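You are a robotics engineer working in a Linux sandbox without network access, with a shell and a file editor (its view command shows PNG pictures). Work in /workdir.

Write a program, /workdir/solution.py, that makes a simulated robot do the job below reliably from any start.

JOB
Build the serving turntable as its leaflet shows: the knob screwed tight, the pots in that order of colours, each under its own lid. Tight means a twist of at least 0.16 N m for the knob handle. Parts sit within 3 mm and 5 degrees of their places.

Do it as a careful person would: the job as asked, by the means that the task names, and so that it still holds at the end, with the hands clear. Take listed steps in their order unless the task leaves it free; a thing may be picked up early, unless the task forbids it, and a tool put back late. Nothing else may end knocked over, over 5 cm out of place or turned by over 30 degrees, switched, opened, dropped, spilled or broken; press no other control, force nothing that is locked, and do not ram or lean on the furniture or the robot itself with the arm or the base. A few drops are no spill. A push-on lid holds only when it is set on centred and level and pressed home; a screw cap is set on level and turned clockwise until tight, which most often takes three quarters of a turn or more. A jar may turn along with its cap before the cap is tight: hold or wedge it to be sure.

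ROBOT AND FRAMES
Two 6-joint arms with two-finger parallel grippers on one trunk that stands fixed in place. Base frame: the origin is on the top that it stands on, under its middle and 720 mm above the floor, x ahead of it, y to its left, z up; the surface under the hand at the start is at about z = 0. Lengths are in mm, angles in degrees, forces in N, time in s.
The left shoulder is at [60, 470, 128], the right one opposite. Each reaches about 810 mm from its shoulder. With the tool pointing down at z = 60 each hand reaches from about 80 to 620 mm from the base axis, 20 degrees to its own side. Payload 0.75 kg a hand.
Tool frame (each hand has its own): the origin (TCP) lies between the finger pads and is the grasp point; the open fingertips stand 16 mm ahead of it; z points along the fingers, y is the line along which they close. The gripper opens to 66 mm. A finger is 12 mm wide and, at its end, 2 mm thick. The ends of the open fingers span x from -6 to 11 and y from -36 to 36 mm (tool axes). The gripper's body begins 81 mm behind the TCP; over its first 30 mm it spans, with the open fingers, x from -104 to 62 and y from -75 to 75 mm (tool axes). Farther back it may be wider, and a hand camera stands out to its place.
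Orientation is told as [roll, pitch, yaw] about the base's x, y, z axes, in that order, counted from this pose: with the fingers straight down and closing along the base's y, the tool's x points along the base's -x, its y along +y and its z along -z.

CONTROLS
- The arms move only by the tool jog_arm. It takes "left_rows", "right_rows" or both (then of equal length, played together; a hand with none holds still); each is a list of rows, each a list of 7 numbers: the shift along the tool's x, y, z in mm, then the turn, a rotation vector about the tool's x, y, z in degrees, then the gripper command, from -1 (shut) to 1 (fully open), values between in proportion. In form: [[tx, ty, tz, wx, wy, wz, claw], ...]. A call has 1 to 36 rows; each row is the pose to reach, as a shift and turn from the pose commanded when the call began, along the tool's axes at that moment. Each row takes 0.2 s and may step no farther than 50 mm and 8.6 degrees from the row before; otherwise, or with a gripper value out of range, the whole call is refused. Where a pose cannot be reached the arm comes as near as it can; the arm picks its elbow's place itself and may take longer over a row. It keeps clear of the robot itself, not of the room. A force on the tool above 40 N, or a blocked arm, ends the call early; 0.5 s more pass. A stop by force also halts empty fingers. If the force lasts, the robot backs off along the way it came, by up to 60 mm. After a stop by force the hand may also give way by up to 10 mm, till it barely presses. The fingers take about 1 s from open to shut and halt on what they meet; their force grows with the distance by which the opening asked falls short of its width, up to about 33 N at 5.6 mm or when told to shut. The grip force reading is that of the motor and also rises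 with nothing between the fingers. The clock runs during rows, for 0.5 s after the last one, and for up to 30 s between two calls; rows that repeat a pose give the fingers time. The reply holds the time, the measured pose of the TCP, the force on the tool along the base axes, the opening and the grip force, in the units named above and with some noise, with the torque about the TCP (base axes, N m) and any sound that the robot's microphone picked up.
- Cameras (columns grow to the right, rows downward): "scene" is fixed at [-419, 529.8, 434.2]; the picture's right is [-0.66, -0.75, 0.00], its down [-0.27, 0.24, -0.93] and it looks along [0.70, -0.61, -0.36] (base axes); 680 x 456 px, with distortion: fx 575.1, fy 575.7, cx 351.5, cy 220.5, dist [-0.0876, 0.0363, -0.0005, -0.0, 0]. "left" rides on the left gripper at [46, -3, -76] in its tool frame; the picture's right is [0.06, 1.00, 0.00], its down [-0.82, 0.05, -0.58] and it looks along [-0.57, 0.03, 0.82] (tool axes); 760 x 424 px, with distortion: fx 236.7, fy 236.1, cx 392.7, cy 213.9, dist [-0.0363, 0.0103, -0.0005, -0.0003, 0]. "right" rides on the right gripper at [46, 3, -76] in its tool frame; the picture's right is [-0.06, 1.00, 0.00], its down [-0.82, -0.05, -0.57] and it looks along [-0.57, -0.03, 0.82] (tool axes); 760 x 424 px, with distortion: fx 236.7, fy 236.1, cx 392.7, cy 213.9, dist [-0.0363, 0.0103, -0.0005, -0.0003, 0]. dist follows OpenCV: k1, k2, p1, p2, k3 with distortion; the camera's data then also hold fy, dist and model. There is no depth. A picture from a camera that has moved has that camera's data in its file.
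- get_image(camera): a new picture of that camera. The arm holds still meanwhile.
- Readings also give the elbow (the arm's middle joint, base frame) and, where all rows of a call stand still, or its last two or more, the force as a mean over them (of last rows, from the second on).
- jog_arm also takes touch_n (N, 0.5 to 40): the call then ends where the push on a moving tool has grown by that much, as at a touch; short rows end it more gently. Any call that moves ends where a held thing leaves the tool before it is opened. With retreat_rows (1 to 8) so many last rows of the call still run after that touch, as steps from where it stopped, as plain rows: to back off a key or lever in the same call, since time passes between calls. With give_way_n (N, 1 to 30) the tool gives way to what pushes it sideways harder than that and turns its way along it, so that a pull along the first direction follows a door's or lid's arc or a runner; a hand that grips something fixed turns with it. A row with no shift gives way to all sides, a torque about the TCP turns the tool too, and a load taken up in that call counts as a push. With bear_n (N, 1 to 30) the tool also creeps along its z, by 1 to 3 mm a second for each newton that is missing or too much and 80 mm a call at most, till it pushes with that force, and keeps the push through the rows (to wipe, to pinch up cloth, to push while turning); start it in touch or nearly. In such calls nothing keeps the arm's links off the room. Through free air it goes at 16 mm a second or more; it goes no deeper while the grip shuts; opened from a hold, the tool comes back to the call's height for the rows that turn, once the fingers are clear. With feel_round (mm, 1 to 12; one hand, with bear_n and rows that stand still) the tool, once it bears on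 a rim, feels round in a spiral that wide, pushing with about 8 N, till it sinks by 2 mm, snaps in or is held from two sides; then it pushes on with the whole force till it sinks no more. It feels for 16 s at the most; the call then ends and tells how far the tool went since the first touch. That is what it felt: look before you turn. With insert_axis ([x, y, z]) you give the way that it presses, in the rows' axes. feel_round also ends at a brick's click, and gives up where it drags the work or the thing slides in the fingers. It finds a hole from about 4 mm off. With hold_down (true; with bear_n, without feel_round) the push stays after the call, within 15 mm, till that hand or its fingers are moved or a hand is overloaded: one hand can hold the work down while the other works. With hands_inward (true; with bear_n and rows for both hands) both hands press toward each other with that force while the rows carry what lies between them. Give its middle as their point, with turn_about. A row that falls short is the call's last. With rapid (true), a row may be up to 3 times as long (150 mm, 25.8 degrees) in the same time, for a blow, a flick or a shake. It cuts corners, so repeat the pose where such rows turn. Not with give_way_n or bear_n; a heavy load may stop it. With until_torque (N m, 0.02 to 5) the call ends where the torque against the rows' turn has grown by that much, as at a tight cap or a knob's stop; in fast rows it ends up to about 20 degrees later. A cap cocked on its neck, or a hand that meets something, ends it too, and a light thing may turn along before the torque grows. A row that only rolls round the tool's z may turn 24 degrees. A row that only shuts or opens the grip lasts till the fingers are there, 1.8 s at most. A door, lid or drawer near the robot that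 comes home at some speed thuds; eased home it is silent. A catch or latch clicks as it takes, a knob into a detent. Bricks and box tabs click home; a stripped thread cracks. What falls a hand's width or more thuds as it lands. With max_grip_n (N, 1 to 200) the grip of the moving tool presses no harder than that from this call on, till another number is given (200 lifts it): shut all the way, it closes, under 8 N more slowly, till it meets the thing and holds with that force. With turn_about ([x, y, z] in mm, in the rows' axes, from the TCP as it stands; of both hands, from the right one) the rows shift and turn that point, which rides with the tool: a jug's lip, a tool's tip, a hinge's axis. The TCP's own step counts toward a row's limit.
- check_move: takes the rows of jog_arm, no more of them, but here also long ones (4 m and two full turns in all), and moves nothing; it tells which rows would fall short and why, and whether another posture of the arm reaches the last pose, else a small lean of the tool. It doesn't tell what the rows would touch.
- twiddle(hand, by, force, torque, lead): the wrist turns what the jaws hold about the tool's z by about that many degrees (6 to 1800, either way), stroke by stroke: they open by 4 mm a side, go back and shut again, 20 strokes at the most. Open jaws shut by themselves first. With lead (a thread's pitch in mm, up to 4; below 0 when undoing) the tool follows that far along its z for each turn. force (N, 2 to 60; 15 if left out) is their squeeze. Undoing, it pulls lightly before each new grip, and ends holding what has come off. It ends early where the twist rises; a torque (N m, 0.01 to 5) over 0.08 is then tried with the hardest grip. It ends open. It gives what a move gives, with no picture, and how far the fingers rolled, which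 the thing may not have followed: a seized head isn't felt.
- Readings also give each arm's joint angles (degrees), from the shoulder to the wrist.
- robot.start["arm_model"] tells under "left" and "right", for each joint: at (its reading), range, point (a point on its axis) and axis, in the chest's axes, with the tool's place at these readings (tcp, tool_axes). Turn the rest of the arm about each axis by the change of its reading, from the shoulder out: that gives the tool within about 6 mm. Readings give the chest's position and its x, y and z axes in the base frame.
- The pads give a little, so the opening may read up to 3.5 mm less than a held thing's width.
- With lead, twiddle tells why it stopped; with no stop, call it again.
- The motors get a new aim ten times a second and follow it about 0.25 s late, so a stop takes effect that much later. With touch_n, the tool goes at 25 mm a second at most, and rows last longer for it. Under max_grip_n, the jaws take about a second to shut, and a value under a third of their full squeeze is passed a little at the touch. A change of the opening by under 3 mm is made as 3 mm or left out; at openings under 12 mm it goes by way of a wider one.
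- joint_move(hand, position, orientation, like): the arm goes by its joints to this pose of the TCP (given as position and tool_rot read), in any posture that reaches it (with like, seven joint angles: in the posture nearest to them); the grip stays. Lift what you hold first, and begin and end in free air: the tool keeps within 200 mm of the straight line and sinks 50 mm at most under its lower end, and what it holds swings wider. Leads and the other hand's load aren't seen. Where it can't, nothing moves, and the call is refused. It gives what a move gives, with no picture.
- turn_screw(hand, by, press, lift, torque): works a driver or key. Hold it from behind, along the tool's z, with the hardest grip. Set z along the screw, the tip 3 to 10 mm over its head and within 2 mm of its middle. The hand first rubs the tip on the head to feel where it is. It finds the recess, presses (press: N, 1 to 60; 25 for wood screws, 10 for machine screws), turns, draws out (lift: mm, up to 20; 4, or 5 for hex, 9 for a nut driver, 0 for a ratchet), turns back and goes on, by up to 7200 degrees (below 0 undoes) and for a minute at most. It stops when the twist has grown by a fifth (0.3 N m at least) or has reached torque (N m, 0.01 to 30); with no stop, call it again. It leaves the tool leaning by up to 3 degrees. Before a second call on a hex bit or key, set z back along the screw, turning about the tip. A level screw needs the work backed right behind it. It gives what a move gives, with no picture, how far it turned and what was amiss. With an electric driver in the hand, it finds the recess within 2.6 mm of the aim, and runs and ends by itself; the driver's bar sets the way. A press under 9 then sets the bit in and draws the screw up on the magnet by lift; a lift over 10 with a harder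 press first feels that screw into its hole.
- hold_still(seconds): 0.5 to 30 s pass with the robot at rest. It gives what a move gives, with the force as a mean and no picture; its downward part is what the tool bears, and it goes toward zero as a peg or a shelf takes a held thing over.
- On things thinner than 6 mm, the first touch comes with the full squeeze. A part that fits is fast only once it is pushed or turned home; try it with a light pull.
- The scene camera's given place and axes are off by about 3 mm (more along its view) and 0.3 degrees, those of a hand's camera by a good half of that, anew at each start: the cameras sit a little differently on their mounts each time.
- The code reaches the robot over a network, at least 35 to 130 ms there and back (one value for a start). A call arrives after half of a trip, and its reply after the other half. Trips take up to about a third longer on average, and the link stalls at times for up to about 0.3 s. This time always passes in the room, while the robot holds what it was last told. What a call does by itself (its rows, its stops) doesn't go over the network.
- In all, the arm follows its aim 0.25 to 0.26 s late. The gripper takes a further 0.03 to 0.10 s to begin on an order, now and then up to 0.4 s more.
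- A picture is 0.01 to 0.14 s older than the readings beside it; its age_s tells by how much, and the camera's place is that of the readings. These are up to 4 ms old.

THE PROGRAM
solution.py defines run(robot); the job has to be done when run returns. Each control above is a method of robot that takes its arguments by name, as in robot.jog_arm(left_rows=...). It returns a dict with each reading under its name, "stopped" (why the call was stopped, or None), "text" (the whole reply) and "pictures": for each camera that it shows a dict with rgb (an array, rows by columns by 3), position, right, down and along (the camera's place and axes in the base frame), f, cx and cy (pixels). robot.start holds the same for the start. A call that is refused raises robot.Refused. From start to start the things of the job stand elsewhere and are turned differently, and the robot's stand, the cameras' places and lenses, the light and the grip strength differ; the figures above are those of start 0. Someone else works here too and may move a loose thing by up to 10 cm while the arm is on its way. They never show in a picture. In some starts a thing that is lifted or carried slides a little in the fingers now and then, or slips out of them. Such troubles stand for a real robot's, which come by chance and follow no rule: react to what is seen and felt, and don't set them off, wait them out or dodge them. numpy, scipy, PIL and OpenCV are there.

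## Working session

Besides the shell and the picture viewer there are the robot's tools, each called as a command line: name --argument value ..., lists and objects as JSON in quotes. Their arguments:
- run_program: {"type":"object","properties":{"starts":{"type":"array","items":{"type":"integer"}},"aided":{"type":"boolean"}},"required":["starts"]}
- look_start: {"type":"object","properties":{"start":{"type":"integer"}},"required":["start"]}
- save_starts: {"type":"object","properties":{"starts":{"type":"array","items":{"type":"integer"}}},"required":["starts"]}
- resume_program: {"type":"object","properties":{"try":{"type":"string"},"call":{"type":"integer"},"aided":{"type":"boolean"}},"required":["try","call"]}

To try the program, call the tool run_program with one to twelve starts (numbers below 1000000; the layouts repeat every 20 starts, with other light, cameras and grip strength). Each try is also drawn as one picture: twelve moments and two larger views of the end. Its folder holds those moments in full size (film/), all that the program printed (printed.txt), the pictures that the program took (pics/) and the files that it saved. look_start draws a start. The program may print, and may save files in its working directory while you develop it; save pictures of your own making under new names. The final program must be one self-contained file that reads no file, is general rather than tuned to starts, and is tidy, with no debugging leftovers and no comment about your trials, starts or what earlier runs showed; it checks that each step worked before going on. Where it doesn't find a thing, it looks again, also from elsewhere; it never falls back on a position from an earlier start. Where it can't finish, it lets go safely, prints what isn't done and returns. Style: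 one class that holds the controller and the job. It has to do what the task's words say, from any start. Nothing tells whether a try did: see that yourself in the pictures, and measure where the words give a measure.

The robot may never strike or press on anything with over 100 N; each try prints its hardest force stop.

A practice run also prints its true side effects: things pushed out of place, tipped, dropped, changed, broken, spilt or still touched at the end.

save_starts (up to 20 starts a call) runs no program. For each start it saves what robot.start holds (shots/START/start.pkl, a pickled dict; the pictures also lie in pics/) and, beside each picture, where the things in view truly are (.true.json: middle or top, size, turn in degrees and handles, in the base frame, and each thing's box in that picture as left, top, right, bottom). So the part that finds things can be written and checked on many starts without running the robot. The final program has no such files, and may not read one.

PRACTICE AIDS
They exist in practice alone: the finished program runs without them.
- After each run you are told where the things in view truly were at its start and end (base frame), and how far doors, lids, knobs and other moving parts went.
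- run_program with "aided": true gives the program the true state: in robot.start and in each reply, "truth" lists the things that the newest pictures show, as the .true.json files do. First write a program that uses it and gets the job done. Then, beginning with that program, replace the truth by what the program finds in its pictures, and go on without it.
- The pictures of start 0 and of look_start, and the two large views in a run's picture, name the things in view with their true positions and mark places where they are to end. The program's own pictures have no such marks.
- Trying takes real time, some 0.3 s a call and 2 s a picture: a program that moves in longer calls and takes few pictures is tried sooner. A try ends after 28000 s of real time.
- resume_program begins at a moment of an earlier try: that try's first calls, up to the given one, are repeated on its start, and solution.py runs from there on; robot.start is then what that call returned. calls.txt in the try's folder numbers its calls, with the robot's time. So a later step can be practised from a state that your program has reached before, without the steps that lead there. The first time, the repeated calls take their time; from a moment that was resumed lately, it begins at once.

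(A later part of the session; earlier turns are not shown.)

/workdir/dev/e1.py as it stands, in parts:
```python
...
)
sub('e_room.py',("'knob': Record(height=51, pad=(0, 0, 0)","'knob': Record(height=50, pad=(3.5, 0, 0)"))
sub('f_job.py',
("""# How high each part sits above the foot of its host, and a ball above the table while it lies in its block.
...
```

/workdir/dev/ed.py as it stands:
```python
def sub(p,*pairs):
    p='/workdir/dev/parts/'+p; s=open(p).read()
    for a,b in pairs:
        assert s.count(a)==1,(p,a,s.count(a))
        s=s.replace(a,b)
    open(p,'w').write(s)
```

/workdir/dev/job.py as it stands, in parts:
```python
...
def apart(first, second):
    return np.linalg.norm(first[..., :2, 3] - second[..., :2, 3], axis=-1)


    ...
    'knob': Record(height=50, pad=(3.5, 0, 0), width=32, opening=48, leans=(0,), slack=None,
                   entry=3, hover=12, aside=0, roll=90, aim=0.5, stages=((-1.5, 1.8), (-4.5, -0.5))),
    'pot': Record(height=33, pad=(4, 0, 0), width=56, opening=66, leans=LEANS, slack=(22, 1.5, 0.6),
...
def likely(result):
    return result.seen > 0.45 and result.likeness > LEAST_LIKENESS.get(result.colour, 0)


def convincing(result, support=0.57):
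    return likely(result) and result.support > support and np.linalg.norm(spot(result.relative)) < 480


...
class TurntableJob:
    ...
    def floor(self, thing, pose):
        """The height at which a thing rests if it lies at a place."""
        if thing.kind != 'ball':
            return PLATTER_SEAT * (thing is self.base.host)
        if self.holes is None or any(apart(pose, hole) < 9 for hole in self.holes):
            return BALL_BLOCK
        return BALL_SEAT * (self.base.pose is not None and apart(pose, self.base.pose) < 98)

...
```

```bash
cd /workdir/dev && python - <<'E'
from ed import sub
sub('e_room.py',("(-4.5, -0.5)","(-4.5, 0.3)"))
sub('f_job.py',("""            if result and likely(result) and self.floor(thing, result.pose) == height \\
                    and (convincing(result) or guess is None and all(apart(result.pose, pose) > 25 for pose in refuted)):
                thing.shape = result.shape
""","""            if not result or not likely(result) or self.floor(thing, result.pose) != height:
                continue
            if convincing(result) or guess is None and all(apart(result.pose, pose) > 25 for pose in refuted):
                thing.shape = result.shape
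"""))
E
./use.sh; awk 'length>120' job.py; cat parts/a_geometry.py parts/b_arms.py parts/c_pictures.py
```

```text
"""Builds the serving turntable that the leaflet shows.

Both arms are first calibrated against the turntable's base with their hand cameras. Every part is
then found by its colour and outline, measured again right before it is taken and while it is held,
set in place, and checked there. Lengths are in mm, angles in degrees, poses are 4 x 4 matrices.
"""
from functools import partial
from heapq import merge
from itertools import islice, permutations, product
from types import SimpleNamespace as Record

import cv2
import numpy as np
from scipy.spatial.transform import Rotation

# ---------------------------------------------------------------- poses

FINGERS_DOWN = np.diag([-1.0, 1.0, -1.0, 1.0])


def motion(six):
    """The poses that shifts and rotation vectors (..., 6) lead to."""
    six = np.asarray(six, float)
    flat = six.reshape(-1, 6)
    poses = np.tile(np.eye(4), (len(flat), 1, 1))
    poses[:, :3, :3] = Rotation.from_rotvec(flat[:, 3:], degrees=True).as_matrix()
    poses[:, :3, 3] = flat[:, :3]
    return poses.reshape(six.shape[:-1] + (4, 4))


def between(start, end):
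    """The shifts and rotation vectors from poses to poses, along the first ones' axes."""
    poses = np.linalg.inv(start) @ end
    turns = Rotation.from_matrix(poses[..., :3, :3].reshape(-1, 3, 3)).as_rotvec(degrees=True)
    return np.concatenate([poses[..., :3, 3], turns.reshape(poses.shape[:-2] + (3,))], -1)


def shift(x=0.0, y=0.0, z=0.0):
    return motion([x, y, z, 0, 0, 0])


def turn(x=0.0, y=0.0, z=0.0):
    return motion([0, 0, 0, x, y, z])


def frame(axes, origin):
    left, _, right = np.linalg.svd(np.transpose(axes))
    pose = shift(*origin)
    pose[:3, :3] = left @ right
    return pose


def apply(pose, points):
    return np.asarray(points, float) @ np.swapaxes(pose[..., :3, :3], -1, -2) + pose[..., None, :3, 3]


def spot(pose, point=(0, 0, 0)):
    return pose[..., :3, :3] @ np.asarray(point, float) + pose[..., :3, 3]


def attitude(heading, lean=0.0):
    """A hand that faces a heading, its fingers leaning that way from straight down."""
    return turn(z=heading) @ turn(y=-lean) @ FINGERS_DOWN


def bearing(vector):
    return np.degrees(np.arctan2(vector[1], vector[0]))


def polar(radius, angle):
    return np.array([radius * np.cos(np.radians(angle)), radius * np.sin(np.radians(angle))])


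def wrap(angle, period=360.0):
    return (angle + period / 2) % period - period / 2


def slant(pose):
    return np.degrees(np.arccos(min(1.0, abs(pose[2, 2]))))


def apart(first, second):
    return np.linalg.norm(first[..., :2, 3] - second[..., :2, 3], axis=-1)


def heading_of(tool):
    return bearing(-tool[:3, 0])


def grid(span, step):
    """Level shifts that cover a square."""
    ticks = np.arange(-np.ceil(span / step), np.ceil(span / step) + 1) * step
    return np.stack(np.meshgrid(ticks, ticks, [0.0]), -1).reshape(-1, 3)


def moved(pose, shifts):
    """Copies of a pose, shifted along the base's axes."""
    poses = np.tile(pose, (len(shifts), 1, 1))
    poses[:, :3, 3] += shifts
    return poses


# ---------------------------------------------------------------- arms

JOINTS = [0, 1, 3, 4, 5, 6]
# How far a joint's aim lies from where it comes to rest, after turning down and after turning up.
LAG = np.array([[-.14, -2.7, -.77, -.05, -.3, -.15], [.14, -.2, .15, .05, .3, .15]])
WRIST = (0, 0, -200)
TIP = 16.0
REACH = 596.0
OPEN = 66.0
# Spread of an arm's errors: joint zeros, place and tilt of its foot, sag, place and tilt of its camera.
ERROR_SPREAD = np.array([1, .7, 1, 2.5, 2.5, 3, 6, 6, 5, .25, .25, .3, .3, .5, .5, .5, .2, .2])


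def read_pose(reply, name):
    pose = shift(*reply[name + '_position'])
    pose[:3, :3] = Rotation.from_euler('xyz', reply[name + '_tool_rot'], degrees=True).as_matrix()
    return pose @ FINGERS_DOWN


def camera_pose(picture):
    return frame([picture['right'], picture['down'], picture['along']], picture['position'])


def make_arm(start, name):
    model = start['arm_model'][name]
    chest = frame(start['chest axes'], start['chest position'])
    points = apply(chest, model['point'])[JOINTS]
    twists = np.zeros((6, 4, 4))
    for twist, axis, point in zip(twists, np.array(model['axis'])[JOINTS] @ chest[:3, :3].T, points):
        twist[:3, :3] = np.cross(np.eye(3), axis / np.linalg.norm(axis))
        twist[:3, 3] = -twist[:3, :3] @ point
    zero = np.array(model['at'])[JOINTS]
    mount = np.linalg.inv(read_pose(start, name)) @ camera_pose(start['pictures'][name])
    return Record(name=name, side=np.sign(points[1, 1]), twists=twists, zero=zero, shoulder=points[1], joints=zero,
                  limits=np.array(model['range'])[JOINTS].T, home=chest @ frame(model['tool_axes'], model['tcp']),
                  given_mount=mount, mount=mount, errors=np.zeros(len(ERROR_SPREAD)), table=None, lag=LAG.copy(),
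                  free_lag=None, sense=np.ones(6, int), aim=None, opening=OPEN, width=OPEN, held=None, grip=None,
                  parked=False)


def reported(arm, joints):
    """The tool poses that the robot reports at these joint angles."""
    angles = np.radians(joints - arm.zero)[..., None, None]
    links = np.eye(4) + np.sin(angles) * arm.twists + (1 - np.cos(angles)) * (arm.twists @ arm.twists)
    pose = arm.home
    for index in range(5, -1, -1):
        pose = links[..., index, :, :] @ pose
    return pose


def actual(arm, joints, errors=None):
    """The poses that the tool truly has at these joint readings."""
    errors = arm.errors if errors is None else errors
    bent = joints + errors[:6]
    forearm = np.cos(np.radians(joints[..., 1] + joints[..., 2] - 90))
    bent[..., 1] += errors[11] * (np.sin(np.radians(joints[..., 1])) + forearm)
    bent[..., 2] += errors[12] * forearm
    foot = shift(*arm.shoulder) @ motion([*errors[6:11], 0]) @ shift(*-arm.shoulder)
    return foot @ reported(arm, bent)


def true_mount(arm, errors=None):
    errors = arm.errors if errors is None else errors
    return shift(z=TIP) @ motion([*errors[13:18], 0]) @ shift(z=-TIP) @ arm.mount


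def solve(model, arm, goal, joints):
    """The joint angles near the given ones at which the model has the tool at the goal."""
    for _ in range(40):
        poses = model(arm, joints + np.vstack([np.zeros(6), 0.01 * np.eye(6)]))
        slopes = between(poses[0], poses[1:]).T / 0.01
        change = np.linalg.solve(slopes.T @ slopes + 1e-5 * np.eye(6), slopes.T @ between(poses[0], goal))
        size = np.abs(change).max()
        joints = joints + change * min(1.0, 10 / (size + 1e-9))
        if size < 0.003:
            break
    return joints


def posture(arm, goal, margin=2):
    """The joint angles that truly bring the tool to a pose, or None where none keep a margin from their limits."""
    joints = wrap(solve(actual, arm, goal, arm.joints))
    within = (arm.limits[0] + margin < joints).all() and (joints < arm.limits[1] - margin).all()
    return joints if within and np.abs(between(actual(arm, joints), goal)).max() < 0.1 else None


def leverage(arm, joints):
    """How each joint's lag scales with the weight that it bears in a posture."""
    lever = np.linalg.norm((spot(reported(arm, joints), (0, 0, -170)) - arm.shoulder)[:2])
    return np.array([1, lever / 500, max(0.3, (lever - 306 * np.sin(np.radians(joints[1]))) / 300), 1, 1, 1])


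def stretch(arm, poses):
    """The distance from shoulder to wrist that the robot reckons with for these true tool poses."""
    span = np.linalg.norm(spot(poses, WRIST) - arm.shoulder - arm.errors[6:9], axis=-1)
    return span + np.radians(arm.errors[2]) * np.sqrt(np.maximum(606.0 ** 2 - span ** 2, 0)) / 2


def eased(length):
    """The shares of a way at which its rows end, given its length in rows; the first and last go half as far."""
    steps = np.ones(int(np.ceil(length)) + 1 if length > 1 else 1)
    steps[[0, -1]] = 0.5
    return np.cumsum(steps) / steps.sum()


def line(start, end, pace):
    """Poses on the straight way between two poses, at most a pace apart."""
    way = between(start, end)
    return start @ motion(eased(max(np.linalg.norm(way[:3]), 5 * np.linalg.norm(way[3:])) / pace)[:, None] * way)


def spiral(pose, size):
    """Poses on three level, widening turns round a pose; the size is told along and across the hand's heading."""
    shares = np.sqrt(np.arange(1, 34) / 33)
    return moved(pose, apply(turn(z=heading_of(pose)), np.c_[polar(shares, 1080 * shares).T * size, np.zeros(33)]))
# ---------------------------------------------------------------- pictures

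# One finger in the tool's frame, y counted outward from its pad: its sharp edges near the tip, and a hull.
FINGER_EDGES = np.array([[(8.7, 1, 16), (16.6, 7, -14)], [(8.8, 0, 16), (-1.5, 0, 16)],
                         [(-1.4, 0, 16), (-6.7, 0, -14)]])
FINGER_HULL = np.array([(10.5, 0, 17), (10.5, 3, 17), (-2.5, 0, 17), (-18, 0, -62), (0, 0, -66), (17, 24, -30),
                        (15, 90, -36), (0, 60, -66)])


def make_view(picture, pose):
    """A picture with what is read off it: tones and their grain for edges, shades for colours."""
    rgb = picture['rgb'].astype(np.float32)
    tone = cv2.GaussianBlur(np.log(rgb + 25), (0, 0), 0.7)
    across, down = (cv2.Sobel(tone, cv2.CV_32F, *order) / 8 for order in ((1, 0), (0, 1)))
    grain = np.dstack([(across ** 2 - down ** 2).sum(2), 2 * (across * down).sum(2)])
    grain = cv2.GaussianBlur(grain / (np.linalg.norm(grain, axis=2, keepdims=True) + 0.003), (0, 0), 1.5)
    shades = np.log(cv2.GaussianBlur(rgb, (0, 0), 1) + 8) @ np.float32([[1, 0, 1 / 3], [-1, -1, 1 / 3], [0, 1, 1 / 3]])
    # Where red is overexposed, it is reckoned from how yellow the pixel is.
    red = np.minimum(-0.7 * shades[..., 1], 0.2)
    shades[..., 0] = np.where(rgb[..., 0] > 250, np.maximum(shades[..., 0], red), shades[..., 0])
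    return Record(pose=pose, picture=picture, tone=tone, grain=grain, shades=shades, lens=np.asarray(picture['dist']),
                  focal=np.array([picture['f'], picture['fy']]), centre=np.array([picture['cx'], picture['cy']]))


def project(view, points):
    local = (points - view.pose[:3, 3]) @ view.pose[:3, :3]
    flat = local[..., :2] / np.maximum(local[..., 2:], 1.0)
    square = np.minimum((flat * flat).sum(-1, keepdims=True), 6.0)
    flat = flat * (1 + square * (view.lens[0] + square * view.lens[1]) + 2 * flat @ view.lens[[3, 2], None])
    return np.clip((flat + square * view.lens[[3, 2]]) * view.focal + view.centre, -5000, 5000)


def sample(image, pixels, blend=True, outside=0.0):
    flat = pixels.reshape(-1, 2).astype(np.float32)
    padded = np.resize(flat, (len(flat) // 256 + 1, 256, 2))
    values = cv2.remap(image, padded, None, cv2.INTER_LINEAR if blend else cv2.INTER_NEAREST,
                       borderValue=(outside,) * 4)
    return values.reshape((-1,) + image.shape[2:])[:len(flat)].reshape(pixels.shape[:-1] + image.shape[2:])


def paint(image, view, points, value):
    """Fills the picture's hull of the points."""
    ahead = (points - view.pose[:3, 3]) @ view.pose[:3, 2] > 3
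    if ahead.sum() > 2:
        cv2.fillConvexPoly(image, cv2.convexHull(project(view, points[ahead]).round().astype(np.int32)), value)


def normals_at(view, points, along, outward):
    """Where contour points lie in the picture, and the contour's outward normals there."""
    pixels = project(view, points)
    normals = (project(view, points + 0.2 * along) - pixels)[..., ::-1] * (1, -1)
    side = np.sign((normals * (project(view, points + 0.2 * outward) - pixels)).sum(-1, keepdims=True))
    return pixels, normals * side / (np.linalg.norm(normals, axis=-1, keepdims=True) + 1e-9)


def find_edges(view, pixels, normals, brighter, window):
    """The nearest strong edge along each normal; brighter is +1 or -1 where the inside is known to be so."""
    steps = np.arange(-window - 1, window + 1.01, 0.5)
    tones = sample(view.tone, pixels[:, None] + steps[:, None] * normals[:, None])
    slopes = tones[:, 2:] - tones[:, :-2]
    strength = np.where(brighter[:, None] * slopes.sum(2) > 0, 0, np.linalg.norm(slopes, axis=2))
    before, here, after = strength[:, :-2], strength[:, 1:-1], strength[:, 2:]
    merit = ((here >= before) & (here > after)) * np.sqrt(here) * np.exp(-1.4 * (steps[2:-2] / window) ** 2)
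    best = np.arange(len(pixels)), merit.argmax(1)
    bend = np.minimum(before[best] - 2 * here[best] + after[best], -1e-6)
    offsets = steps[2:-2][best[1]] + np.clip(0.25 * (before[best] - after[best]) / bend, -0.5, 0.5)
    return pixels + offsets[:, None] * normals, (merit[best] > 0) & (here[best] > 0.055)


def segments(ends, count):
    """Points along straight edges, and the edges' directions there."""
    ends = np.asarray(ends, float)
    way = ends[:, 1:] - ends[:, :1]
    points = ends[:, :1] + np.linspace(0.12, 0.88, count)[:, None] * way
    return points.reshape(-1, 3), np.repeat(way[:, 0] / np.linalg.norm(way, axis=2), count, 0)


def camera_offset(pictures, mount):
    """How far the camera sits from its given place, by where its pictures show the open fingertips."""
    view = make_view(pictures[0], mount)
    grey = cv2.GaussianBlur(np.mean([picture['rgb'] for picture in pictures], (0, 3)).astype(np.float32), (0, 0), 1)
    points, along = segments(FINGER_EDGES + (0, OPEN / 2, 0), 10)
    outward = np.repeat([(1, 0, 0), (0, -1, 0), (0, -1, 0)], 10, 0)
    points, along, outward = (np.vstack([part, part * (1, -1, 1)]) for part in (points, along, outward))
    grid, best = np.mgrid[-6:7, -6:7, -8:9].reshape(3, -1).T, np.zeros(3)
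    for step in (1.0, 0.25, 0.06):
        pixels, normals = normals_at(view, points - (best + step * grid)[:, None], along, outward)
        contrast = sample(grey, pixels + 1.2 * normals) - sample(grey, pixels - 1.2 * normals)
        best = best + step * grid[contrast.sum(1).argmax()]
    return best
```

run_program --starts '[2010,2011,2012,2013,2014,2015,2016,2017,2018,2019]'

```text
start 2010: the program ran to its end; ended at 868 s after 606 calls; force stops 0; side effects: none; picture: runs/044_start2010/film.png
truly, at the start (base frame, mm): turntable base middle [345.0, -5.0, 50.0], turned -78.0 degrees; steel ball middle [94.0, 288.0, 21.0], turned -80.0 degrees; steel ball middle [103.0, 237.0, 21.0], turned -80.0 degrees; steel ball middle [112.0, 186.0, 21.0], turned -80.0 degrees; steel ball middle [121.0, 135.0, 21.0], turned -80.0 degrees; steel ball middle [131.0, 83.0, 21.0], turned -80.0 degrees; steel ball middle [140.0, 32.0, 21.0], turned -80.0 degrees; platter middle [333.0, 284.0, 22.0], turned -79.0 degrees; relish pot middle [390.0, -170.0, 21.0], turned -91.0 degrees; pot lid middle [208.0, -340.0, 16.0], turned -74.0 degrees; relish pot middle [528.0, -149.0, 21.0], turned -100.0 degrees; pot lid middle [235.0, -183.0, 16.0], turned -96.0 degrees; relish pot middle [315.0, -170.0, 21.0], turned -95.0 degrees; pot lid middle [363.0, -376.0, 16.0], turned -71.0 degrees; relish pot middle [509.0, -267.0, 21.0], turned -92.0 degrees; pot lid middle [95.0, -178.0, 16.0], turned -101.0 degrees
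truly, at the end (base frame, mm): turntable base middle [329.0, -19.0, 50.0], turned -75.0 degrees; platter middle [330.0, -20.0, 64.0], turned -58.0 degrees; relish pot middle [311.0, 57.0, 73.0], turned 61.0 degrees; pot lid middle [312.0, 58.0, 102.0], turned 167.0 degrees; relish pot middle [253.0, -12.0, 73.0], turned 106.0 degrees; pot lid middle [253.0, -12.0, 102.0], turned 116.0 degrees; relish pot middle [299.0, -89.0, 73.0], turned -49.0 degrees; pot lid middle [299.0, -88.0, 102.0], turned -77.0 degrees; relish pot middle [387.0, -69.0, 73.0], turned -17.0 degrees; pot lid middle [387.0, -69.0, 102.0], turned -133.0 degrees; relish pot middle [395.0, 21.0, 73.0], turned 64.0 degrees; pot lid middle [395.0, 21.0, 102.0], turned 154.0 degrees; knob handle middle [329.0, -19.0, 114.0], turned -99.0 degrees; rosette middle [280.0, 530.0, 8.0], turned -90.0 degrees; rosette middle [220.0, 530.0, 8.0], turned -90.0 degrees; rosette middle [340.0, 530.0, 8.0], turned -90.0 degrees
[240] Setback: the knob is not where it was
The turntable is built.

start 2011: the program ran to its end; ended at 843 s after 598 calls; force stops 0; side effects: none; picture: runs/044_start2011/film.png
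truly, at the start (base frame, mm): turntable base middle [369.0, -4.0, 50.0], turned -90.0 degrees; steel ball middle [159.0, 305.0, 21.0], turned -81.0 degrees; steel ball middle [167.0, 254.0, 21.0], turned -81.0 degrees; steel ball middle [175.0, 202.0, 21.0], turned -81.0 degrees; steel ball middle [183.0, 151.0, 21.0], turned -81.0 degrees; steel ball middle [191.0, 100.0, 21.0], turned -81.0 degrees; steel ball middle [199.0, 48.0, 21.0], turned -81.0 degrees; platter middle [352.0, 270.0, 22.0], turned -89.0 degrees; relish pot middle [399.0, -178.0, 21.0], turned -74.0 degrees; pot lid middle [146.0, -352.0, 16.0], turned -54.0 degrees; relish pot middle [540.0, -176.0, 21.0], turned -91.0 degrees; pot lid middle [152.0, -122.0, 16.0], turned -125.0 degrees; relish pot middle [298.0, -179.0, 21.0], turned -76.0 degrees; pot lid middle [239.0, -373.0, 16.0], turned -59.0 degrees; relish pot middle [510.0, -278.0, 21.0], turned -105.0 degrees; pot lid middle [186.0, -255.0, 16.0], turned -85.0 degrees
truly, at the end (base frame, mm): turntable base middle [352.0, -33.0, 50.0], turned -110.0 degrees; platter middle [352.0, -33.0, 64.0], turned -148.0 degrees; relish pot middle [426.0, -14.0, 73.0], turned 29.0 degrees; pot lid middle [426.0, -13.0, 102.0], turned 85.0 degrees; relish pot middle [357.0, 45.0, 73.0], turned 102.0 degrees; pot lid middle [356.0, 45.0, 102.0], turned -17.0 degrees; relish pot middle [281.0, -4.0, 73.0], turned -127.0 degrees; pot lid middle [282.0, -4.0, 102.0], turned -23.0 degrees; relish pot middle [302.0, -92.0, 73.0], turned -77.0 degrees; pot lid middle [303.0, -91.0, 102.0], turned -90.0 degrees; relish pot middle [394.0, -96.0, 73.0], turned -43.0 degrees; pot lid middle [395.0, -97.0, 102.0], turned 72.0 degrees; knob handle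 middle [352.0, -33.0, 114.0], turned 154.0 degrees; rosette middle [280.0, 530.0, 8.0], turned -90.0 degrees; rosette middle [220.0, 530.0, 8.0], turned -90.0 degrees; rosette middle [340.0, 530.0, 8.0], turned -90.0 degrees
[192] Setback: the platter is not where it was
The turntable is built.

start 2012: the program ran to its end; ended at 798 s after 545 calls; force stops 0; side effects: none; picture: runs/044_start2012/film.png
truly, at the start (base frame, mm): turntable base middle [350.0, -75.0, 50.0], turned -89.0 degrees; steel ball middle [169.0, 351.0, 21.0], turned -86.0 degrees; steel ball middle [172.0, 299.0, 21.0], turned -86.0 degrees; steel ball middle [176.0, 248.0, 21.0], turned -86.0 degrees; steel ball middle [180.0, 196.0, 21.0], turned -86.0 degrees; steel ball middle [183.0, 144.0, 21.0], turned -86.0 degrees; steel ball middle [187.0, 92.0, 21.0], turned -86.0 degrees; platter middle [341.0, 161.0, 22.0], turned -90.0 degrees; relish pot middle [414.0, -259.0, 21.0], turned -94.0 degrees; pot lid middle [211.0, -459.0, 16.0], turned -124.0 degrees; relish pot middle [519.0, -265.0, 21.0], turned -97.0 degrees; pot lid middle [169.0, -274.0, 16.0], turned -79.0 degrees; relish pot middle [324.0, -268.0, 21.0], turned -71.0 degrees; pot lid middle [299.0, -478.0, 16.0], turned -86.0 degrees; relish pot middle [552.0, -357.0, 21.0], turned -91.0 degrees; relish pot middle [452.0, -352.0, 21.0], turned -72.0 degrees
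truly, at the end (base frame, mm): turntable base middle [351.0, -75.0, 50.0], turned -89.0 degrees; platter middle [352.0, -74.0, 64.0], turned 43.0 degrees; relish pot middle [281.0, -106.0, 73.0], turned 33.0 degrees; pot lid middle [282.0, -106.0, 102.0], turned 9.0 degrees; relish pot middle [360.0, -151.0, 73.0], turned 40.0 degrees; pot lid middle [360.0, -152.0, 102.0], turned -8.0 degrees; relish pot middle [426.0, -88.0, 73.0], turned 101.0 degrees; pot lid middle [427.0, -88.0, 102.0], turned 40.0 degrees; relish pot middle [388.0, -7.0, 73.0], turned 96.0 degrees; pot lid middle [388.0, -7.0, 102.0], turned -7.0 degrees; relish pot middle [299.0, -17.0, 73.0], turned 95.0 degrees; pot lid middle [299.0, -18.0, 102.0], turned -59.0 degrees; knob handle middle [351.0, -75.0, 114.0], turned -130.0 degrees; ball block middle [179.0, 221.0, 8.0], turned -86.0 degrees; ceiling leaflet middle [589.0, 490.0, 133.0], turned -90.0 degrees
The turntable is built.

start 2013: the program ran to its end; ended at 820 s after 548 calls; force stops 0; side effects: none; picture: runs/044_start2013/film.png
truly, at the start (base frame, mm): turntable base middle [327.0, -3.0, 50.0], turned -86.0 degrees; steel ball middle [135.0, 358.0, 21.0], turned -92.0 degrees; steel ball middle [133.0, 306.0, 21.0], turned -92.0 degrees; steel ball middle [132.0, 254.0, 21.0], turned -92.0 degrees; steel ball middle [130.0, 202.0, 21.0], turned -92.0 degrees; steel ball middle [128.0, 150.0, 21.0], turned -92.0 degrees; steel ball middle [126.0, 98.0, 21.0], turned -92.0 degrees; platter middle [351.0, 310.0, 22.0], turned -85.0 degrees; relish pot middle [409.0, -170.0, 21.0], turned -64.0 degrees; relish pot middle [499.0, -183.0, 21.0], turned -95.0 degrees; pot lid middle [109.0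, -70.0, 16.0], turned -52.0 degrees; relish pot middle [315.0, -172.0, 21.0], turned -89.0 degrees; pot lid middle [222.0, -373.0, 16.0], turned -124.0 degrees; relish pot middle [533.0, -284.0, 21.0], turned -88.0 degrees; pot lid middle [229.0, -253.0, 16.0], turned -67.0 degrees; relish pot middle [401.0, -280.0, 21.0], turned -69.0 degrees
truly, at the end (base frame, mm): turntable base middle [309.0, -14.0, 50.0], turned -82.0 degrees; platter middle [309.0, -15.0, 64.0], turned -130.0 degrees; relish pot middle [374.0, 27.0, 73.0], turned -163.0 degrees; pot lid middle [375.0, 28.0, 102.0], turned 111.0 degrees; relish pot middle [291.0, 59.0, 73.0], turned 126.0 degrees; pot lid middle [290.0, 59.0, 102.0], turned 160.0 degrees; relish pot middle [234.0, -8.0, 73.0], turned -134.0 degrees; pot lid middle [233.0, -9.0, 102.0], turned 128.0 degrees; relish pot middle [280.0, -86.0, 73.0], turned -70.0 degrees; pot lid middle [279.0, -87.0, 102.0], turned -59.0 degrees; relish pot middle [370.0, -64.0, 73.0], turned -89.0 degrees; pot lid middle [369.0, -64.0, 102.0], turned -79.0 degrees; knob handle middle [309.0, -14.0, 114.0], turned -116.0 degrees; rosette middle [280.0, 530.0, 8.0], turned -90.0 degrees; rosette middle [220.0, 530.0, 8.0], turned -90.0 degrees; rosette middle [340.0, 530.0, 8.0], turned -90.0 degrees
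[347] Setback: the red pot is not where it was
The turntable is built.

start 2014: the program ran to its end; ended at 849 s after 580 calls; force stops 0; side effects: none; picture: runs/044_start2014/film.png
truly, at the start (base frame, mm): turntable base middle [350.0, 2.0, 50.0], turned -90.0 degrees; steel ball middle [204.0, 292.0, 21.0], turned -113.0 degrees; steel ball middle [184.0, 244.0, 21.0], turned -113.0 degrees; steel ball middle [164.0, 196.0, 21.0], turned -113.0 degrees; steel ball middle [143.0, 148.0, 21.0], turned -113.0 degrees; steel ball middle [123.0, 100.0, 21.0], turned -113.0 degrees; steel ball middle [103.0, 52.0, 21.0], turned -113.0 degrees; platter middle [370.0, 259.0, 22.0], turned -90.0 degrees; relish pot middle [383.0, -174.0, 21.0], turned -91.0 degrees; relish pot middle [488.0, -182.0, 21.0], turned -85.0 degrees; pot lid middle [143.0, -77.0, 16.0], turned -66.0 degrees; relish pot middle [298.0, -166.0, 21.0], turned -87.0 degrees; pot lid middle [247.0, -380.0, 16.0], turned -101.0 degrees; relish pot middle [523.0, -275.0, 21.0], turned -63.0 degrees; pot lid middle [207.0, -192.0, 16.0], turned -87.0 degrees; relish pot middle [391.0, -277.0, 21.0], turned -109.0 degrees
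truly, at the end (base frame, mm): turntable base middle [334.0, -15.0, 50.0], turned -129.0 degrees; platter middle [335.0, -16.0, 64.0], turned -64.0 degrees; relish pot middle [324.0, 62.0, 73.0], turned 111.0 degrees; pot lid middle [324.0, 61.0, 102.0], turned 97.0 degrees; relish pot middle [259.0, -1.0, 73.0], turned -141.0 degrees; pot lid middle [259.0, 0.0, 102.0], turned -175.0 degrees; relish pot middle [298.0, -82.0, 73.0], turned 43.0 degrees; pot lid middle [299.0, -81.0, 102.0], turned -68.0 degrees; relish pot middle [387.0, -70.0, 73.0], turned 58.0 degrees; pot lid middle [388.0, -71.0, 102.0], turned -98.0 degrees; relish pot middle [404.0, 18.0, 73.0], turned 22.0 degrees; pot lid middle [404.0, 17.0, 102.0], turned 137.0 degrees; knob handle middle [334.0, -15.0, 114.0], turned 139.0 degrees; rosette middle [280.0, 530.0, 8.0], turned -90.0 degrees; rosette middle [220.0, 530.0, 8.0], turned -90.0 degrees; rosette middle [340.0, 530.0, 8.0], turned -90.0 degrees
[449] Setback: the blue lid is not where it was
[488] Setback: the blue lid has shifted in the fingers
The turntable is built.

start 2015: the program ran to its end; ended at 133 s after 114 calls; force stops 0; side effects: none; picture: runs/044_start2015/film.png
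truly, at the start (base frame, mm): turntable base middle [322.0, 6.0, 50.0], turned -95.0 degrees; steel ball middle [22.0, 326.0, 21.0], turned -62.0 degrees; steel ball middle [46.0, 280.0, 21.0], turned -62.0 degrees; steel ball middle [71.0, 235.0, 21.0], turned -62.0 degrees; steel ball middle [96.0, 189.0, 21.0], turned -62.0 degrees; steel ball middle [120.0, 143.0, 21.0], turned -62.0 degrees; steel ball middle [145.0, 97.0, 21.0], turned -62.0 degrees; platter middle [338.0, 277.0, 22.0], turned -78.0 degrees; relish pot middle [397.0, -153.0, 21.0], turned -87.0 degrees; pot lid middle [198.0, -389.0, 16.0], turned -92.0 degrees; relish pot middle [488.0, -187.0, 21.0], turned -94.0 degrees; pot lid middle [133.0, -150.0, 16.0], turned -95.0 degrees; relish pot middle [295.0, -182.0, 21.0], turned -94.0 degrees; pot lid middle [297.0, -378.0, 16.0], turned -126.0 degrees; relish pot middle [499.0, -291.0, 21.0], turned -64.0 degrees; pot lid middle [168.0, -246.0, 16.0], turned -89.0 degrees
truly, at the end (base frame, mm): turntable base middle [322.0, 6.0, 50.0], turned -95.0 degrees; steel ball middle [22.0, 326.0, 21.0], turned -62.0 degrees; steel ball middle [46.0, 280.0, 21.0], turned -62.0 degrees; steel ball middle [71.0, 235.0, 21.0], turned -62.0 degrees; steel ball middle [96.0, 189.0, 21.0], turned -62.0 degrees; steel ball middle [120.0, 143.0, 21.0], turned -62.0 degrees; steel ball middle [145.0, 97.0, 21.0], turned -62.0 degrees; platter middle [338.0, 277.0, 22.0], turned -78.0 degrees; relish pot middle [397.0, -153.0, 21.0], turned -87.0 degrees; pot lid middle [198.0, -389.0, 16.0], turned -92.0 degrees; relish pot middle [488.0, -187.0, 21.0], turned -94.0 degrees; pot lid middle [133.0, -150.0, 16.0], turned -95.0 degrees; relish pot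 middle [295.0, -182.0, 21.0], turned -94.0 degrees; pot lid middle [297.0, -378.0, 16.0], turned -126.0 degrees; relish pot middle [499.0, -291.0, 21.0], turned -64.0 degrees; pot lid middle [168.0, -246.0, 16.0], turned -89.0 degrees
Not done, as these were not found: ball. Not placed: platter, red pot, green pot, yellow pot, blue pot, white pot, red lid, green lid, yellow lid, blue lid, white lid, knob, ball, ball, ball, ball, ball, ball. The knob is not tight.

start 2016: the program ran to its end; ended at 856 s after 572 calls; force stops 0; side effects: none; picture: runs/044_start2016/film.png
truly, at the start (base frame, mm): turntable base middle [361.0, 9.0, 50.0], turned -94.0 degrees; steel ball middle [127.0, 270.0, 21.0], turned -105.0 degrees; steel ball middle [113.0, 220.0, 21.0], turned -105.0 degrees; steel ball middle [99.0, 170.0, 21.0], turned -105.0 degrees; steel ball middle [86.0, 120.0, 21.0], turned -105.0 degrees; steel ball middle [72.0, 70.0, 21.0], turned -105.0 degrees; platter middle [324.0, 273.0, 22.0], turned -74.0 degrees; relish pot middle [395.0, -163.0, 21.0], turned -81.0 degrees; pot lid middle [130.0, -269.0, 16.0], turned -95.0 degrees; relish pot middle [507.0, -166.0, 21.0], turned -94.0 degrees; pot lid middle [193.0, -73.0, 16.0], turned -80.0 degrees; relish pot middle [297.0, -148.0, 21.0], turned -84.0 degrees; pot lid middle [213.0, -367.0, 16.0], turned -100.0 degrees; relish pot middle [514.0, -300.0, 21.0], turned -63.0 degrees; pot lid middle [170.0, -168.0, 16.0], turned -111.0 degrees; relish pot middle [430.0, -257.0, 21.0], turned -83.0 degrees
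truly, at the end (base frame, mm): turntable base middle [341.0, -10.0, 50.0], turned -163.0 degrees; platter middle [340.0, -10.0, 64.0], turned -138.0 degrees; relish pot middle [411.0, 23.0, 73.0], turned 45.0 degrees; pot lid middle [411.0, 22.0, 102.0], turned 123.0 degrees; relish pot middle [333.0, 67.0, 73.0], turned 45.0 degrees; pot lid middle [333.0, 67.0, 102.0], turned 178.0 degrees; relish pot middle [266.0, 7.0, 73.0], turned 141.0 degrees; pot lid middle [267.0, 7.0, 102.0], turned 136.0 degrees; relish pot middle [304.0, -77.0, 73.0], turned 19.0 degrees; pot lid middle [304.0, -77.0, 102.0], turned -123.0 degrees; relish pot middle [392.0, -67.0, 73.0], turned -25.0 degrees; pot lid middle [391.0, -67.0, 102.0], turned -87.0 degrees; knob handle middle [341.0, -10.0, 114.0], turned -43.0 degrees; rosette middle [280.0, 530.0, 8.0], turned -90.0 degrees; rosette middle [220.0, 530.0, 8.0], turned -90.0 degrees; rosette middle [340.0, 530.0, 8.0], turned -90.0 degrees
The turntable is built.

start 2017: the program ran to its end; ended at 739 s after 532 calls; force stops 0; side effects: none; picture: runs/044_start2017/film.png
truly, at the start (base frame, mm): turntable base middle [285.0, -87.0, 50.0], turned -92.0 degrees; steel ball middle [166.0, 318.0, 21.0], turned -81.0 degrees; steel ball middle [175.0, 267.0, 21.0], turned -81.0 degrees; steel ball middle [183.0, 215.0, 21.0], turned -81.0 degrees; steel ball middle [191.0, 164.0, 21.0], turned -81.0 degrees; steel ball middle [200.0, 113.0, 21.0], turned -81.0 degrees; steel ball middle [208.0, 62.0, 21.0], turned -81.0 degrees; platter middle [366.0, 191.0, 22.0], turned -89.0 degrees; relish pot middle [400.0, -254.0, 21.0], turned -58.0 degrees; pot lid middle [214.0, -485.0, 16.0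], turned -82.0 degrees; relish pot middle [487.0, -285.0, 21.0], turned -92.0 degrees; pot lid middle [170.0, -265.0, 16.0], turned -109.0 degrees; relish pot middle [313.0, -264.0, 21.0], turned -95.0 degrees; pot lid middle [342.0, -495.0, 16.0], turned -93.0 degrees; relish pot middle [568.0, -350.0, 21.0], turned -90.0 degrees; pot lid middle [217.0, -358.0, 16.0], turned -107.0 degrees
truly, at the end (base frame, mm): turntable base middle [285.0, -87.0, 50.0], turned -92.0 degrees; platter middle [285.0, -87.0, 64.0], turned -115.0 degrees; relish pot middle [338.0, -29.0, 73.0], turned -4.0 degrees; pot lid middle [338.0, -30.0, 102.0], turned -20.0 degrees; relish pot middle [248.0, -18.0, 73.0], turned -19.0 degrees; pot lid middle [247.0, -19.0, 102.0], turned -103.0 degrees; relish pot middle [210.0, -101.0, 73.0], turned -106.0 degrees; pot lid middle [210.0, -100.0, 102.0], turned -21.0 degrees; relish pot middle [276.0, -162.0, 73.0], turned -49.0 degrees; pot lid middle [276.0, -162.0, 102.0], turned -88.0 degrees; relish pot middle [356.0, -119.0, 73.0], turned -76.0 degrees; pot lid middle [356.0, -120.0, 102.0], turned -72.0 degrees; knob handle middle [285.0, -87.0, 114.0], turned -114.0 degrees; rosette middle [280.0, 430.0, 8.0], turned -90.0 degrees; rosette middle [220.0, 430.0, 8.0], turned -90.0 degrees; rosette middle [340.0, 430.0, 8.0], turned -90.0 degrees
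The turntable is built.

start 2018: the program ran to its end; ended at 854 s after 599 calls; force stops 0; side effects: none; picture: runs/044_start2018/film.png
truly, at the start (base frame, mm): turntable base middle [340.0, -5.0, 50.0], turned -86.0 degrees; steel ball middle [195.0, 325.0, 21.0], turned -89.0 degrees; steel ball middle [196.0, 274.0, 21.0], turned -89.0 degrees; steel ball middle [197.0, 222.0, 21.0], turned -89.0 degrees; steel ball middle [198.0, 170.0, 21.0], turned -89.0 degrees; steel ball middle [199.0, 118.0, 21.0], turned -89.0 degrees; steel ball middle [199.0, 66.0, 21.0], turned -89.0 degrees; platter middle [360.0, 259.0, 22.0], turned -86.0 degrees; relish pot middle [405.0, -162.0, 21.0], turned -72.0 degrees; pot lid middle [125.0, -256.0, 16.0], turned -99.0 degrees; relish pot middle [526.0, -174.0, 21.0], turned -80.0 degrees; pot lid middle [117.0, -96.0, 16.0], turned -52.0 degrees; relish pot middle [302.0, -159.0, 21.0], turned -97.0 degrees; pot lid middle [323.0, -394.0, 16.0], turned -104.0 degrees; relish pot middle [484.0, -274.0, 21.0], turned -97.0 degrees; pot lid middle [219.0, -263.0, 16.0], turned -108.0 degrees
truly, at the end (base frame, mm): turntable base middle [334.0, -18.0, 50.0], turned -106.0 degrees; platter middle [333.0, -18.0, 64.0], turned -130.0 degrees; relish pot middle [399.0, 24.0, 73.0], turned 175.0 degrees; pot lid middle [399.0, 24.0, 102.0], turned 127.0 degrees; relish pot middle [315.0, 57.0, 73.0], turned 121.0 degrees; pot lid middle [315.0, 57.0, 102.0], turned 158.0 degrees; relish pot middle [258.0, -12.0, 73.0], turned -113.0 degrees; pot lid middle [258.0, -11.0, 102.0], turned 160.0 degrees; relish pot middle [305.0, -89.0, 73.0], turned -35.0 degrees; pot lid middle [306.0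, -89.0, 102.0], turned -104.0 degrees; relish pot middle [393.0, -67.0, 73.0], turned -89.0 degrees; pot lid middle [393.0, -66.0, 102.0], turned -76.0 degrees; knob handle middle [334.0, -18.0, 114.0], turned 0.0 degrees; ball block middle [197.0, 195.0, 8.0], turned -89.0 degrees; ceiling leaflet middle [589.0, 590.0, 133.0], turned -90.0 degrees
  [389] jog_arm STOP stopped in row 5 (right hand): the held thing left the tool; the commanded pose is now the measured one
[390] Setback: the green pot has slipped out
The turntable is built.

start 2019: the program ran to its end; ended at 645 s after 449 calls; force stops 0; side effects: none; picture: runs/044_start2019/film.png
truly, at the start (base frame, mm): turntable base middle [367.0, 16.0, 50.0], turned -97.0 degrees; steel ball middle [197.0, 242.0, 21.0], turned -106.0 degrees; steel ball middle [183.0, 192.0, 21.0], turned -106.0 degrees; steel ball middle [169.0, 142.0, 21.0], turned -106.0 degrees; steel ball middle [155.0, 92.0, 21.0], turned -106.0 degrees; steel ball middle [141.0, 42.0, 21.0], turned -106.0 degrees; platter middle [370.0, 259.0, 22.0], turned -90.0 degrees; relish pot middle [418.0, -165.0, 21.0], turned -88.0 degrees; pot lid middle [172.0, -358.0, 16.0], turned -122.0 degrees; relish pot middle [490.0, -170.0, 21.0], turned -90.0 degrees; pot lid middle [232.0, -155.0, 16.0], turned -72.0 degrees; relish pot middle [342.0, -148.0, 21.0], turned -89.0 degrees; pot lid middle [265.0, -350.0, 16.0], turned -110.0 degrees; relish pot middle [533.0, -270.0, 21.0], turned -71.0 degrees; pot lid middle [118.0, -145.0, 16.0], turned -120.0 degrees; relish pot middle [396.0, -281.0, 21.0], turned -114.0 degrees
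truly, at the end (base frame, mm): turntable base middle [344.0, -9.0, 50.0], turned -163.0 degrees; platter middle [343.0, -8.0, 64.0], turned -171.0 degrees; relish pot middle [418.0, -165.0, 21.0], turned -88.0 degrees; pot lid middle [172.0, -358.0, 16.0], turned -122.0 degrees; relish pot middle [490.0, -170.0, 21.0], turned -90.0 degrees; pot lid middle [232.0, -155.0, 16.0], turned -72.0 degrees; relish pot middle [347.0, -148.0, 32.0], turned -86.0 degrees; pot lid middle [265.0, -350.0, 16.0], turned -110.0 degrees; relish pot middle [356.0, -83.0, 73.0], turned -34.0 degrees; pot lid middle [118.0, -145.0, 16.0], turned -120.0 degrees; relish pot middle [396.0, -281.0, 21.0], turned -114.0 degrees; pot lid middle [193.0, -257.0, 16.0], turned -56.0 degrees; knob handle middle [344.0, -9.0, 114.0], turned 124.0 degrees; rosette middle [280.0, 530.0, 8.0], turned -90.0 degrees; rosette middle [220.0, 530.0, 8.0], turned -90.0 degrees; rosette middle [340.0, 530.0, 8.0], turned -90.0 degrees
[354] Setback: the yellow pot has shifted in the fingers
  [365] jog_arm STOP rm can: row 1 (row 1: the arm can't take that pose from this posture; short by 0.0 mm and 4.0 degrees) right j
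Not done, as these were not found: yellow pot. Not placed: red pot, yellow pot, blue pot, white pot, red lid, green lid, yellow lid, blue lid, white lid.
```

```bash
cd /workdir/dev && python dg.py 044 | cut -c1-330; grep -n "ball\|look left" /workdir/runs/044_start2015/log.txt | grep -v "see ball none" | cut -c1-140 | head -90
```

```text
044_start2010 | 87:search 45 ; 240:!the knob is not where it was ; 247:search 6
   ins ['212:platter s1'] refused 1 ['260']
   twist 0.07 0.05 0.06 0.03 0.06 0.04 0.04 0.02* 0.3 0.43 0.37
   grip ['205:platter[-1.0, 0.5, -9.2, -0.1, -0.8]']
044_start2011 | 76:search 34 ; 192:!the platter is not where it was ; 199:search 6
   ins ['220:platter s1', '504:blue lid s1'] refused 0 []
   twist 0.08 0.04 0.06 0.02 0.06 0.05 0.08 0.0* 0.35 0.31 0.43
   grip []
044_start2012 | 84:search 42
   ins [] refused 0 []
   twist 0.05 0.09 0.07 0.07 0.05 0.06 0.06 0.11* 0.29 0.27 0.39
   grip []
044_start2013 | 78:search 36 ; 347:!the red pot is not where it was ; 354:search 6
   ins [] refused 4 ['163']
   twist 0.04 0.06 0.04 0.08 0.03 0.04 0.07 0.11* 0.3 0.38 0.47
   grip ['424:blue pot[0.1, -0.1, 4.1, -0.2, -0.0]']
044_start2014 | 90:search 48 ; 449:!the blue lid is not where it was ; 456:search 6 ; 488:!the blue lid has shifted in the fingers ; 503:search 3
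   ins ['371:yellow pot s1', '566:yellow lid s2'] refused 0 []
   twist 0.05 0.03 0.04 0.06 0.06 0.04 0.04 -0.06* 0.27 0.27 0.24
   grip ['396:white pot[-0.3, 1.2, -14.1, 0.8, 0.1]']
044_start2015 | 
   ins [] refused 0 []
   twist 
   grip []
044_start2016 | 71:search 29
   ins ['202:platter s1'] refused 0 []
   twist 0.02 0.04 0.07 0.02 -0.01 0.05 0.04 0.03* 0.31 0.38 0.24
   grip []
044_start2017 | 68:search 26
   ins [] refused 0 []
   twist 0.06 0.01 0.05 0.06 0.04 0.05 0.0 -0.07* 0.25 0.32 0.25
   grip []
044_start2018 | 71:search 29 ; 389:STOP the held thing left the tool ; 390:!the green pot has slipped out ; 398:search 6
   ins [] refused 0 []
   twist 0.06 0.05 0.07 0.05 0.08 0.08 0.01 -0.09* 0.16 0.2 0.18 -0.05* 0.16 0.23 0.22 -0.07* 0.23 0.13 0.28 -0.07* 0.11 0.21 0.18 0.07* 0.08 0.18 0.26 -0.06* 0.21 0.16 0.17 -0.06* 0.26 0.16 0.26
   grip []
044_start2019 | 76:search 34 ; 354:!the yellow pot has shifted in the fingers ; 365:STOP   [365] jog_arm STOP rm can:
   ins ['236:knob s1'] refused 0 []
   twist 0.08 0.08 0.06 0.02 0.1 0.01 -0.01 0.0* 0.25 0.27 0.54
   grip []
2:[7|6s] look left [270.   71.1 229.5]
4:[10|9s] look left [296.9  92.9 184.1]
6:[13|12s] look left [295.1  95.6 170. ]
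8:[16|16s] look left [295.6  92.1 171.6]
10:[19|19s] look left [272.9 128.1 138.7]
12:[22|22s] look left [281.3 115.3 130.5]
36:[45|48s]   FIND ball [143.4 101.1  11. ] seen 1.00 sup 0.76 like 0.86 tilt 0.0
37:[45|48s]   FIND ball [120.1 146.   11. ] seen 0.58 sup 0.79 like 0.84 tilt 0.0
38:[45|48s]   FIND ball [ 380.5 -135.1   11. ] seen 0.62 sup 0.51 like 0.73 tilt 0.0
39:[45|48s]   FIND ball [ 418.9 -135.8   11. ] seen 0.38 sup 0.52 like 0.61 tilt 0.0
40:[45|48s]   FIND ball [ 418.9 -135.8   11. ] seen 0.38 sup 0.52 like 0.61 tilt 0.0
41:[45|48s]   FIND ball [ 418.9 -135.8   11. ] seen 0.38 sup 0.52 like 0.61 tilt 0.0
88:[54|61s]   see ball [144.2  99.   11. ] seen 1.00 sup 0.72 like 0.84 tilt 0.0 d=[ 0.8 -2.1 -0. ]
89:[54|61s]   see ball [119.2 145.3  11. ] seen 1.00 sup 0.87 like 0.84 tilt 0.0 d=[-0.9 -0.8  0. ]
90:[54|61s]   FIND ball [119.1 145.3  11. ] seen 1.00 sup 0.87 like 0.84 tilt 0.0
92:[59|68s] look left [270.4  71.1 230.8]
110:[59|68s]   FIND ball [489.9 387.   11. ] seen 0.38 sup 0.52 like 0.45 tilt 0.0
111:[62|72s] look left [409.5 239.2 229.1]
128:[65|75s] look left [279.1 299.5 239.6]
145:[68|78s] look left [138.3 210.5 271.3]
159:[68|78s]   see ball [142.4 101.5  11. ] seen 1.00 sup 0.79 like 0.85 tilt 0.0 d=[-1.8  2.5 -0. ]
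160:[68|78s]   see ball [117.5 146.4  11. ] seen 1.00 sup 0.87 like 0.81 tilt 0.0 d=[-1.7  1.2 -0. ]
162:[68|78s]   FIND ball [ 71.5 236.7  11. ] seen 1.00 sup 0.79 like 0.79 tilt 0.0
163:[68|78s]   FIND ball [ 93.2 191.8  11. ] seen 1.00 sup 0.76 like 0.83 tilt 0.0
164:[68|78s]   FIND ball [ 46.4 281.2  11. ] seen 0.54 sup 0.71 like 0.67 tilt 0.0
165:[71|82s] look left [ 71.1 236.7 171.3]
179:[71|82s]   see ball [141.7 101.8  11. ] seen 1.00 sup 0.68 like 0.85 tilt 0.0 d=[-2.5  2.8 -0. ]
180:[71|82s]   see ball [117.9 147.2  11. ] seen 1.00 sup 0.83 like 0.88 tilt 0.0 d=[0.4 0.7 0. ]
181:[71|82s]   see ball [ 69.3 238.4  11. ] seen 1.00 sup 0.83 like 0.88 tilt 0.0 d=[-2.2  1.7  0. ]
182:[71|82s]   see ball [ 94.6 192.9  11. ] seen 1.00 sup 0.60 like 0.88 tilt 0.0 d=[1.4 1.  0. ]
183:[71|82s]   see ball [ 44.7 283.7  11. ] seen 1.00 sup 0.87 like 0.87 tilt 0.0 d=[-1.7  2.5  0. ]
199:[76|89s]   see ball [118.5 143.4  11. ] seen 0.42 sup 0.80 like 0.57 tilt 0.0 d=[ 0.6 -3.8 -0. ]
200:[76|89s]   see ball [ 69.5 235.9  11. ] seen 0.79 sup 0.74 like 0.78 tilt 0.0 d=[ 0.1 -2.5 -0. ]
201:[76|89s]   see ball [ 94.1 189.9  11. ] seen 0.54 sup 0.78 like 0.81 tilt 0.0 d=[-0.5 -3.   0. ]
202:[76|89s]   see ball [ 44.7 282.3  11. ] seen 1.00 sup 0.79 like 0.78 tilt 0.0 d=[ 0.  -1.4 -0. ]
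203:[76|89s]   FIND ball [ 207.8 -365.    11. ] seen 0.38 sup 0.52 like 0.70 tilt 0.0
299:[91|106s]   FIND ball [ 641.3 -146.2   11. ] seen 1.00 sup 0.64 like 0.58 tilt 0.0
300:[96|112s] look left [170.8 100.1 220.8]
314:[96|112s]   see ball [143.3 100.9  11. ] seen 1.00 sup 0.76 like 0.87 tilt 0.0 d=[-0.9  1.9 -0. ]
315:[96|112s]   see ball [119.4 143.2  11. ] seen 1.00 sup 0.79 like 0.80 tilt 0.0 d=[ 1.5 -4.  -0. ]
319:[96|112s]   FIND ball [486.2 444.9  11. ] seen 0.46 sup 0.59 like 0.48 tilt 0.0
320:[99|116s] look left [230.3 430.2 258.6]
339:[99|116s]   FIND ball [503.9 513.8  11. ] seen 1.00 sup 0.72 like 0.53 tilt 0.0
340:[102|119s] look left [391.2 399.6 221.9]
359:[105|122s] look left [369.9 130.  209.7]
378:[108|126s] look left [169.2 302.1 159.2]
392:[108|126s]   see ball [142.6 101.5  11. ] seen 0.67 sup 0.70 like 0.82 tilt 0.0 d=[-0.7  0.7  0. ]
393:[108|126s]   see ball [118.4 147.7  11. ] seen 1.00 sup 0.76 like 0.88 tilt 0.0 d=[-1.   4.5  0. ]
394:[108|126s]   see ball [ 71.2 238.5  11. ] seen 0.46 sup 0.74 like 0.78 tilt 0.0 d=[ 1.8  0.1 -0. ]
395:[108|126s]   see ball [ 93.9 193.2  11. ] seen 1.00 sup 0.76 like 0.87 tilt 0.0 d=[-0.7  0.3  0. ]
397:[111|129s] look left [338.5 328.1 161. ]
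```

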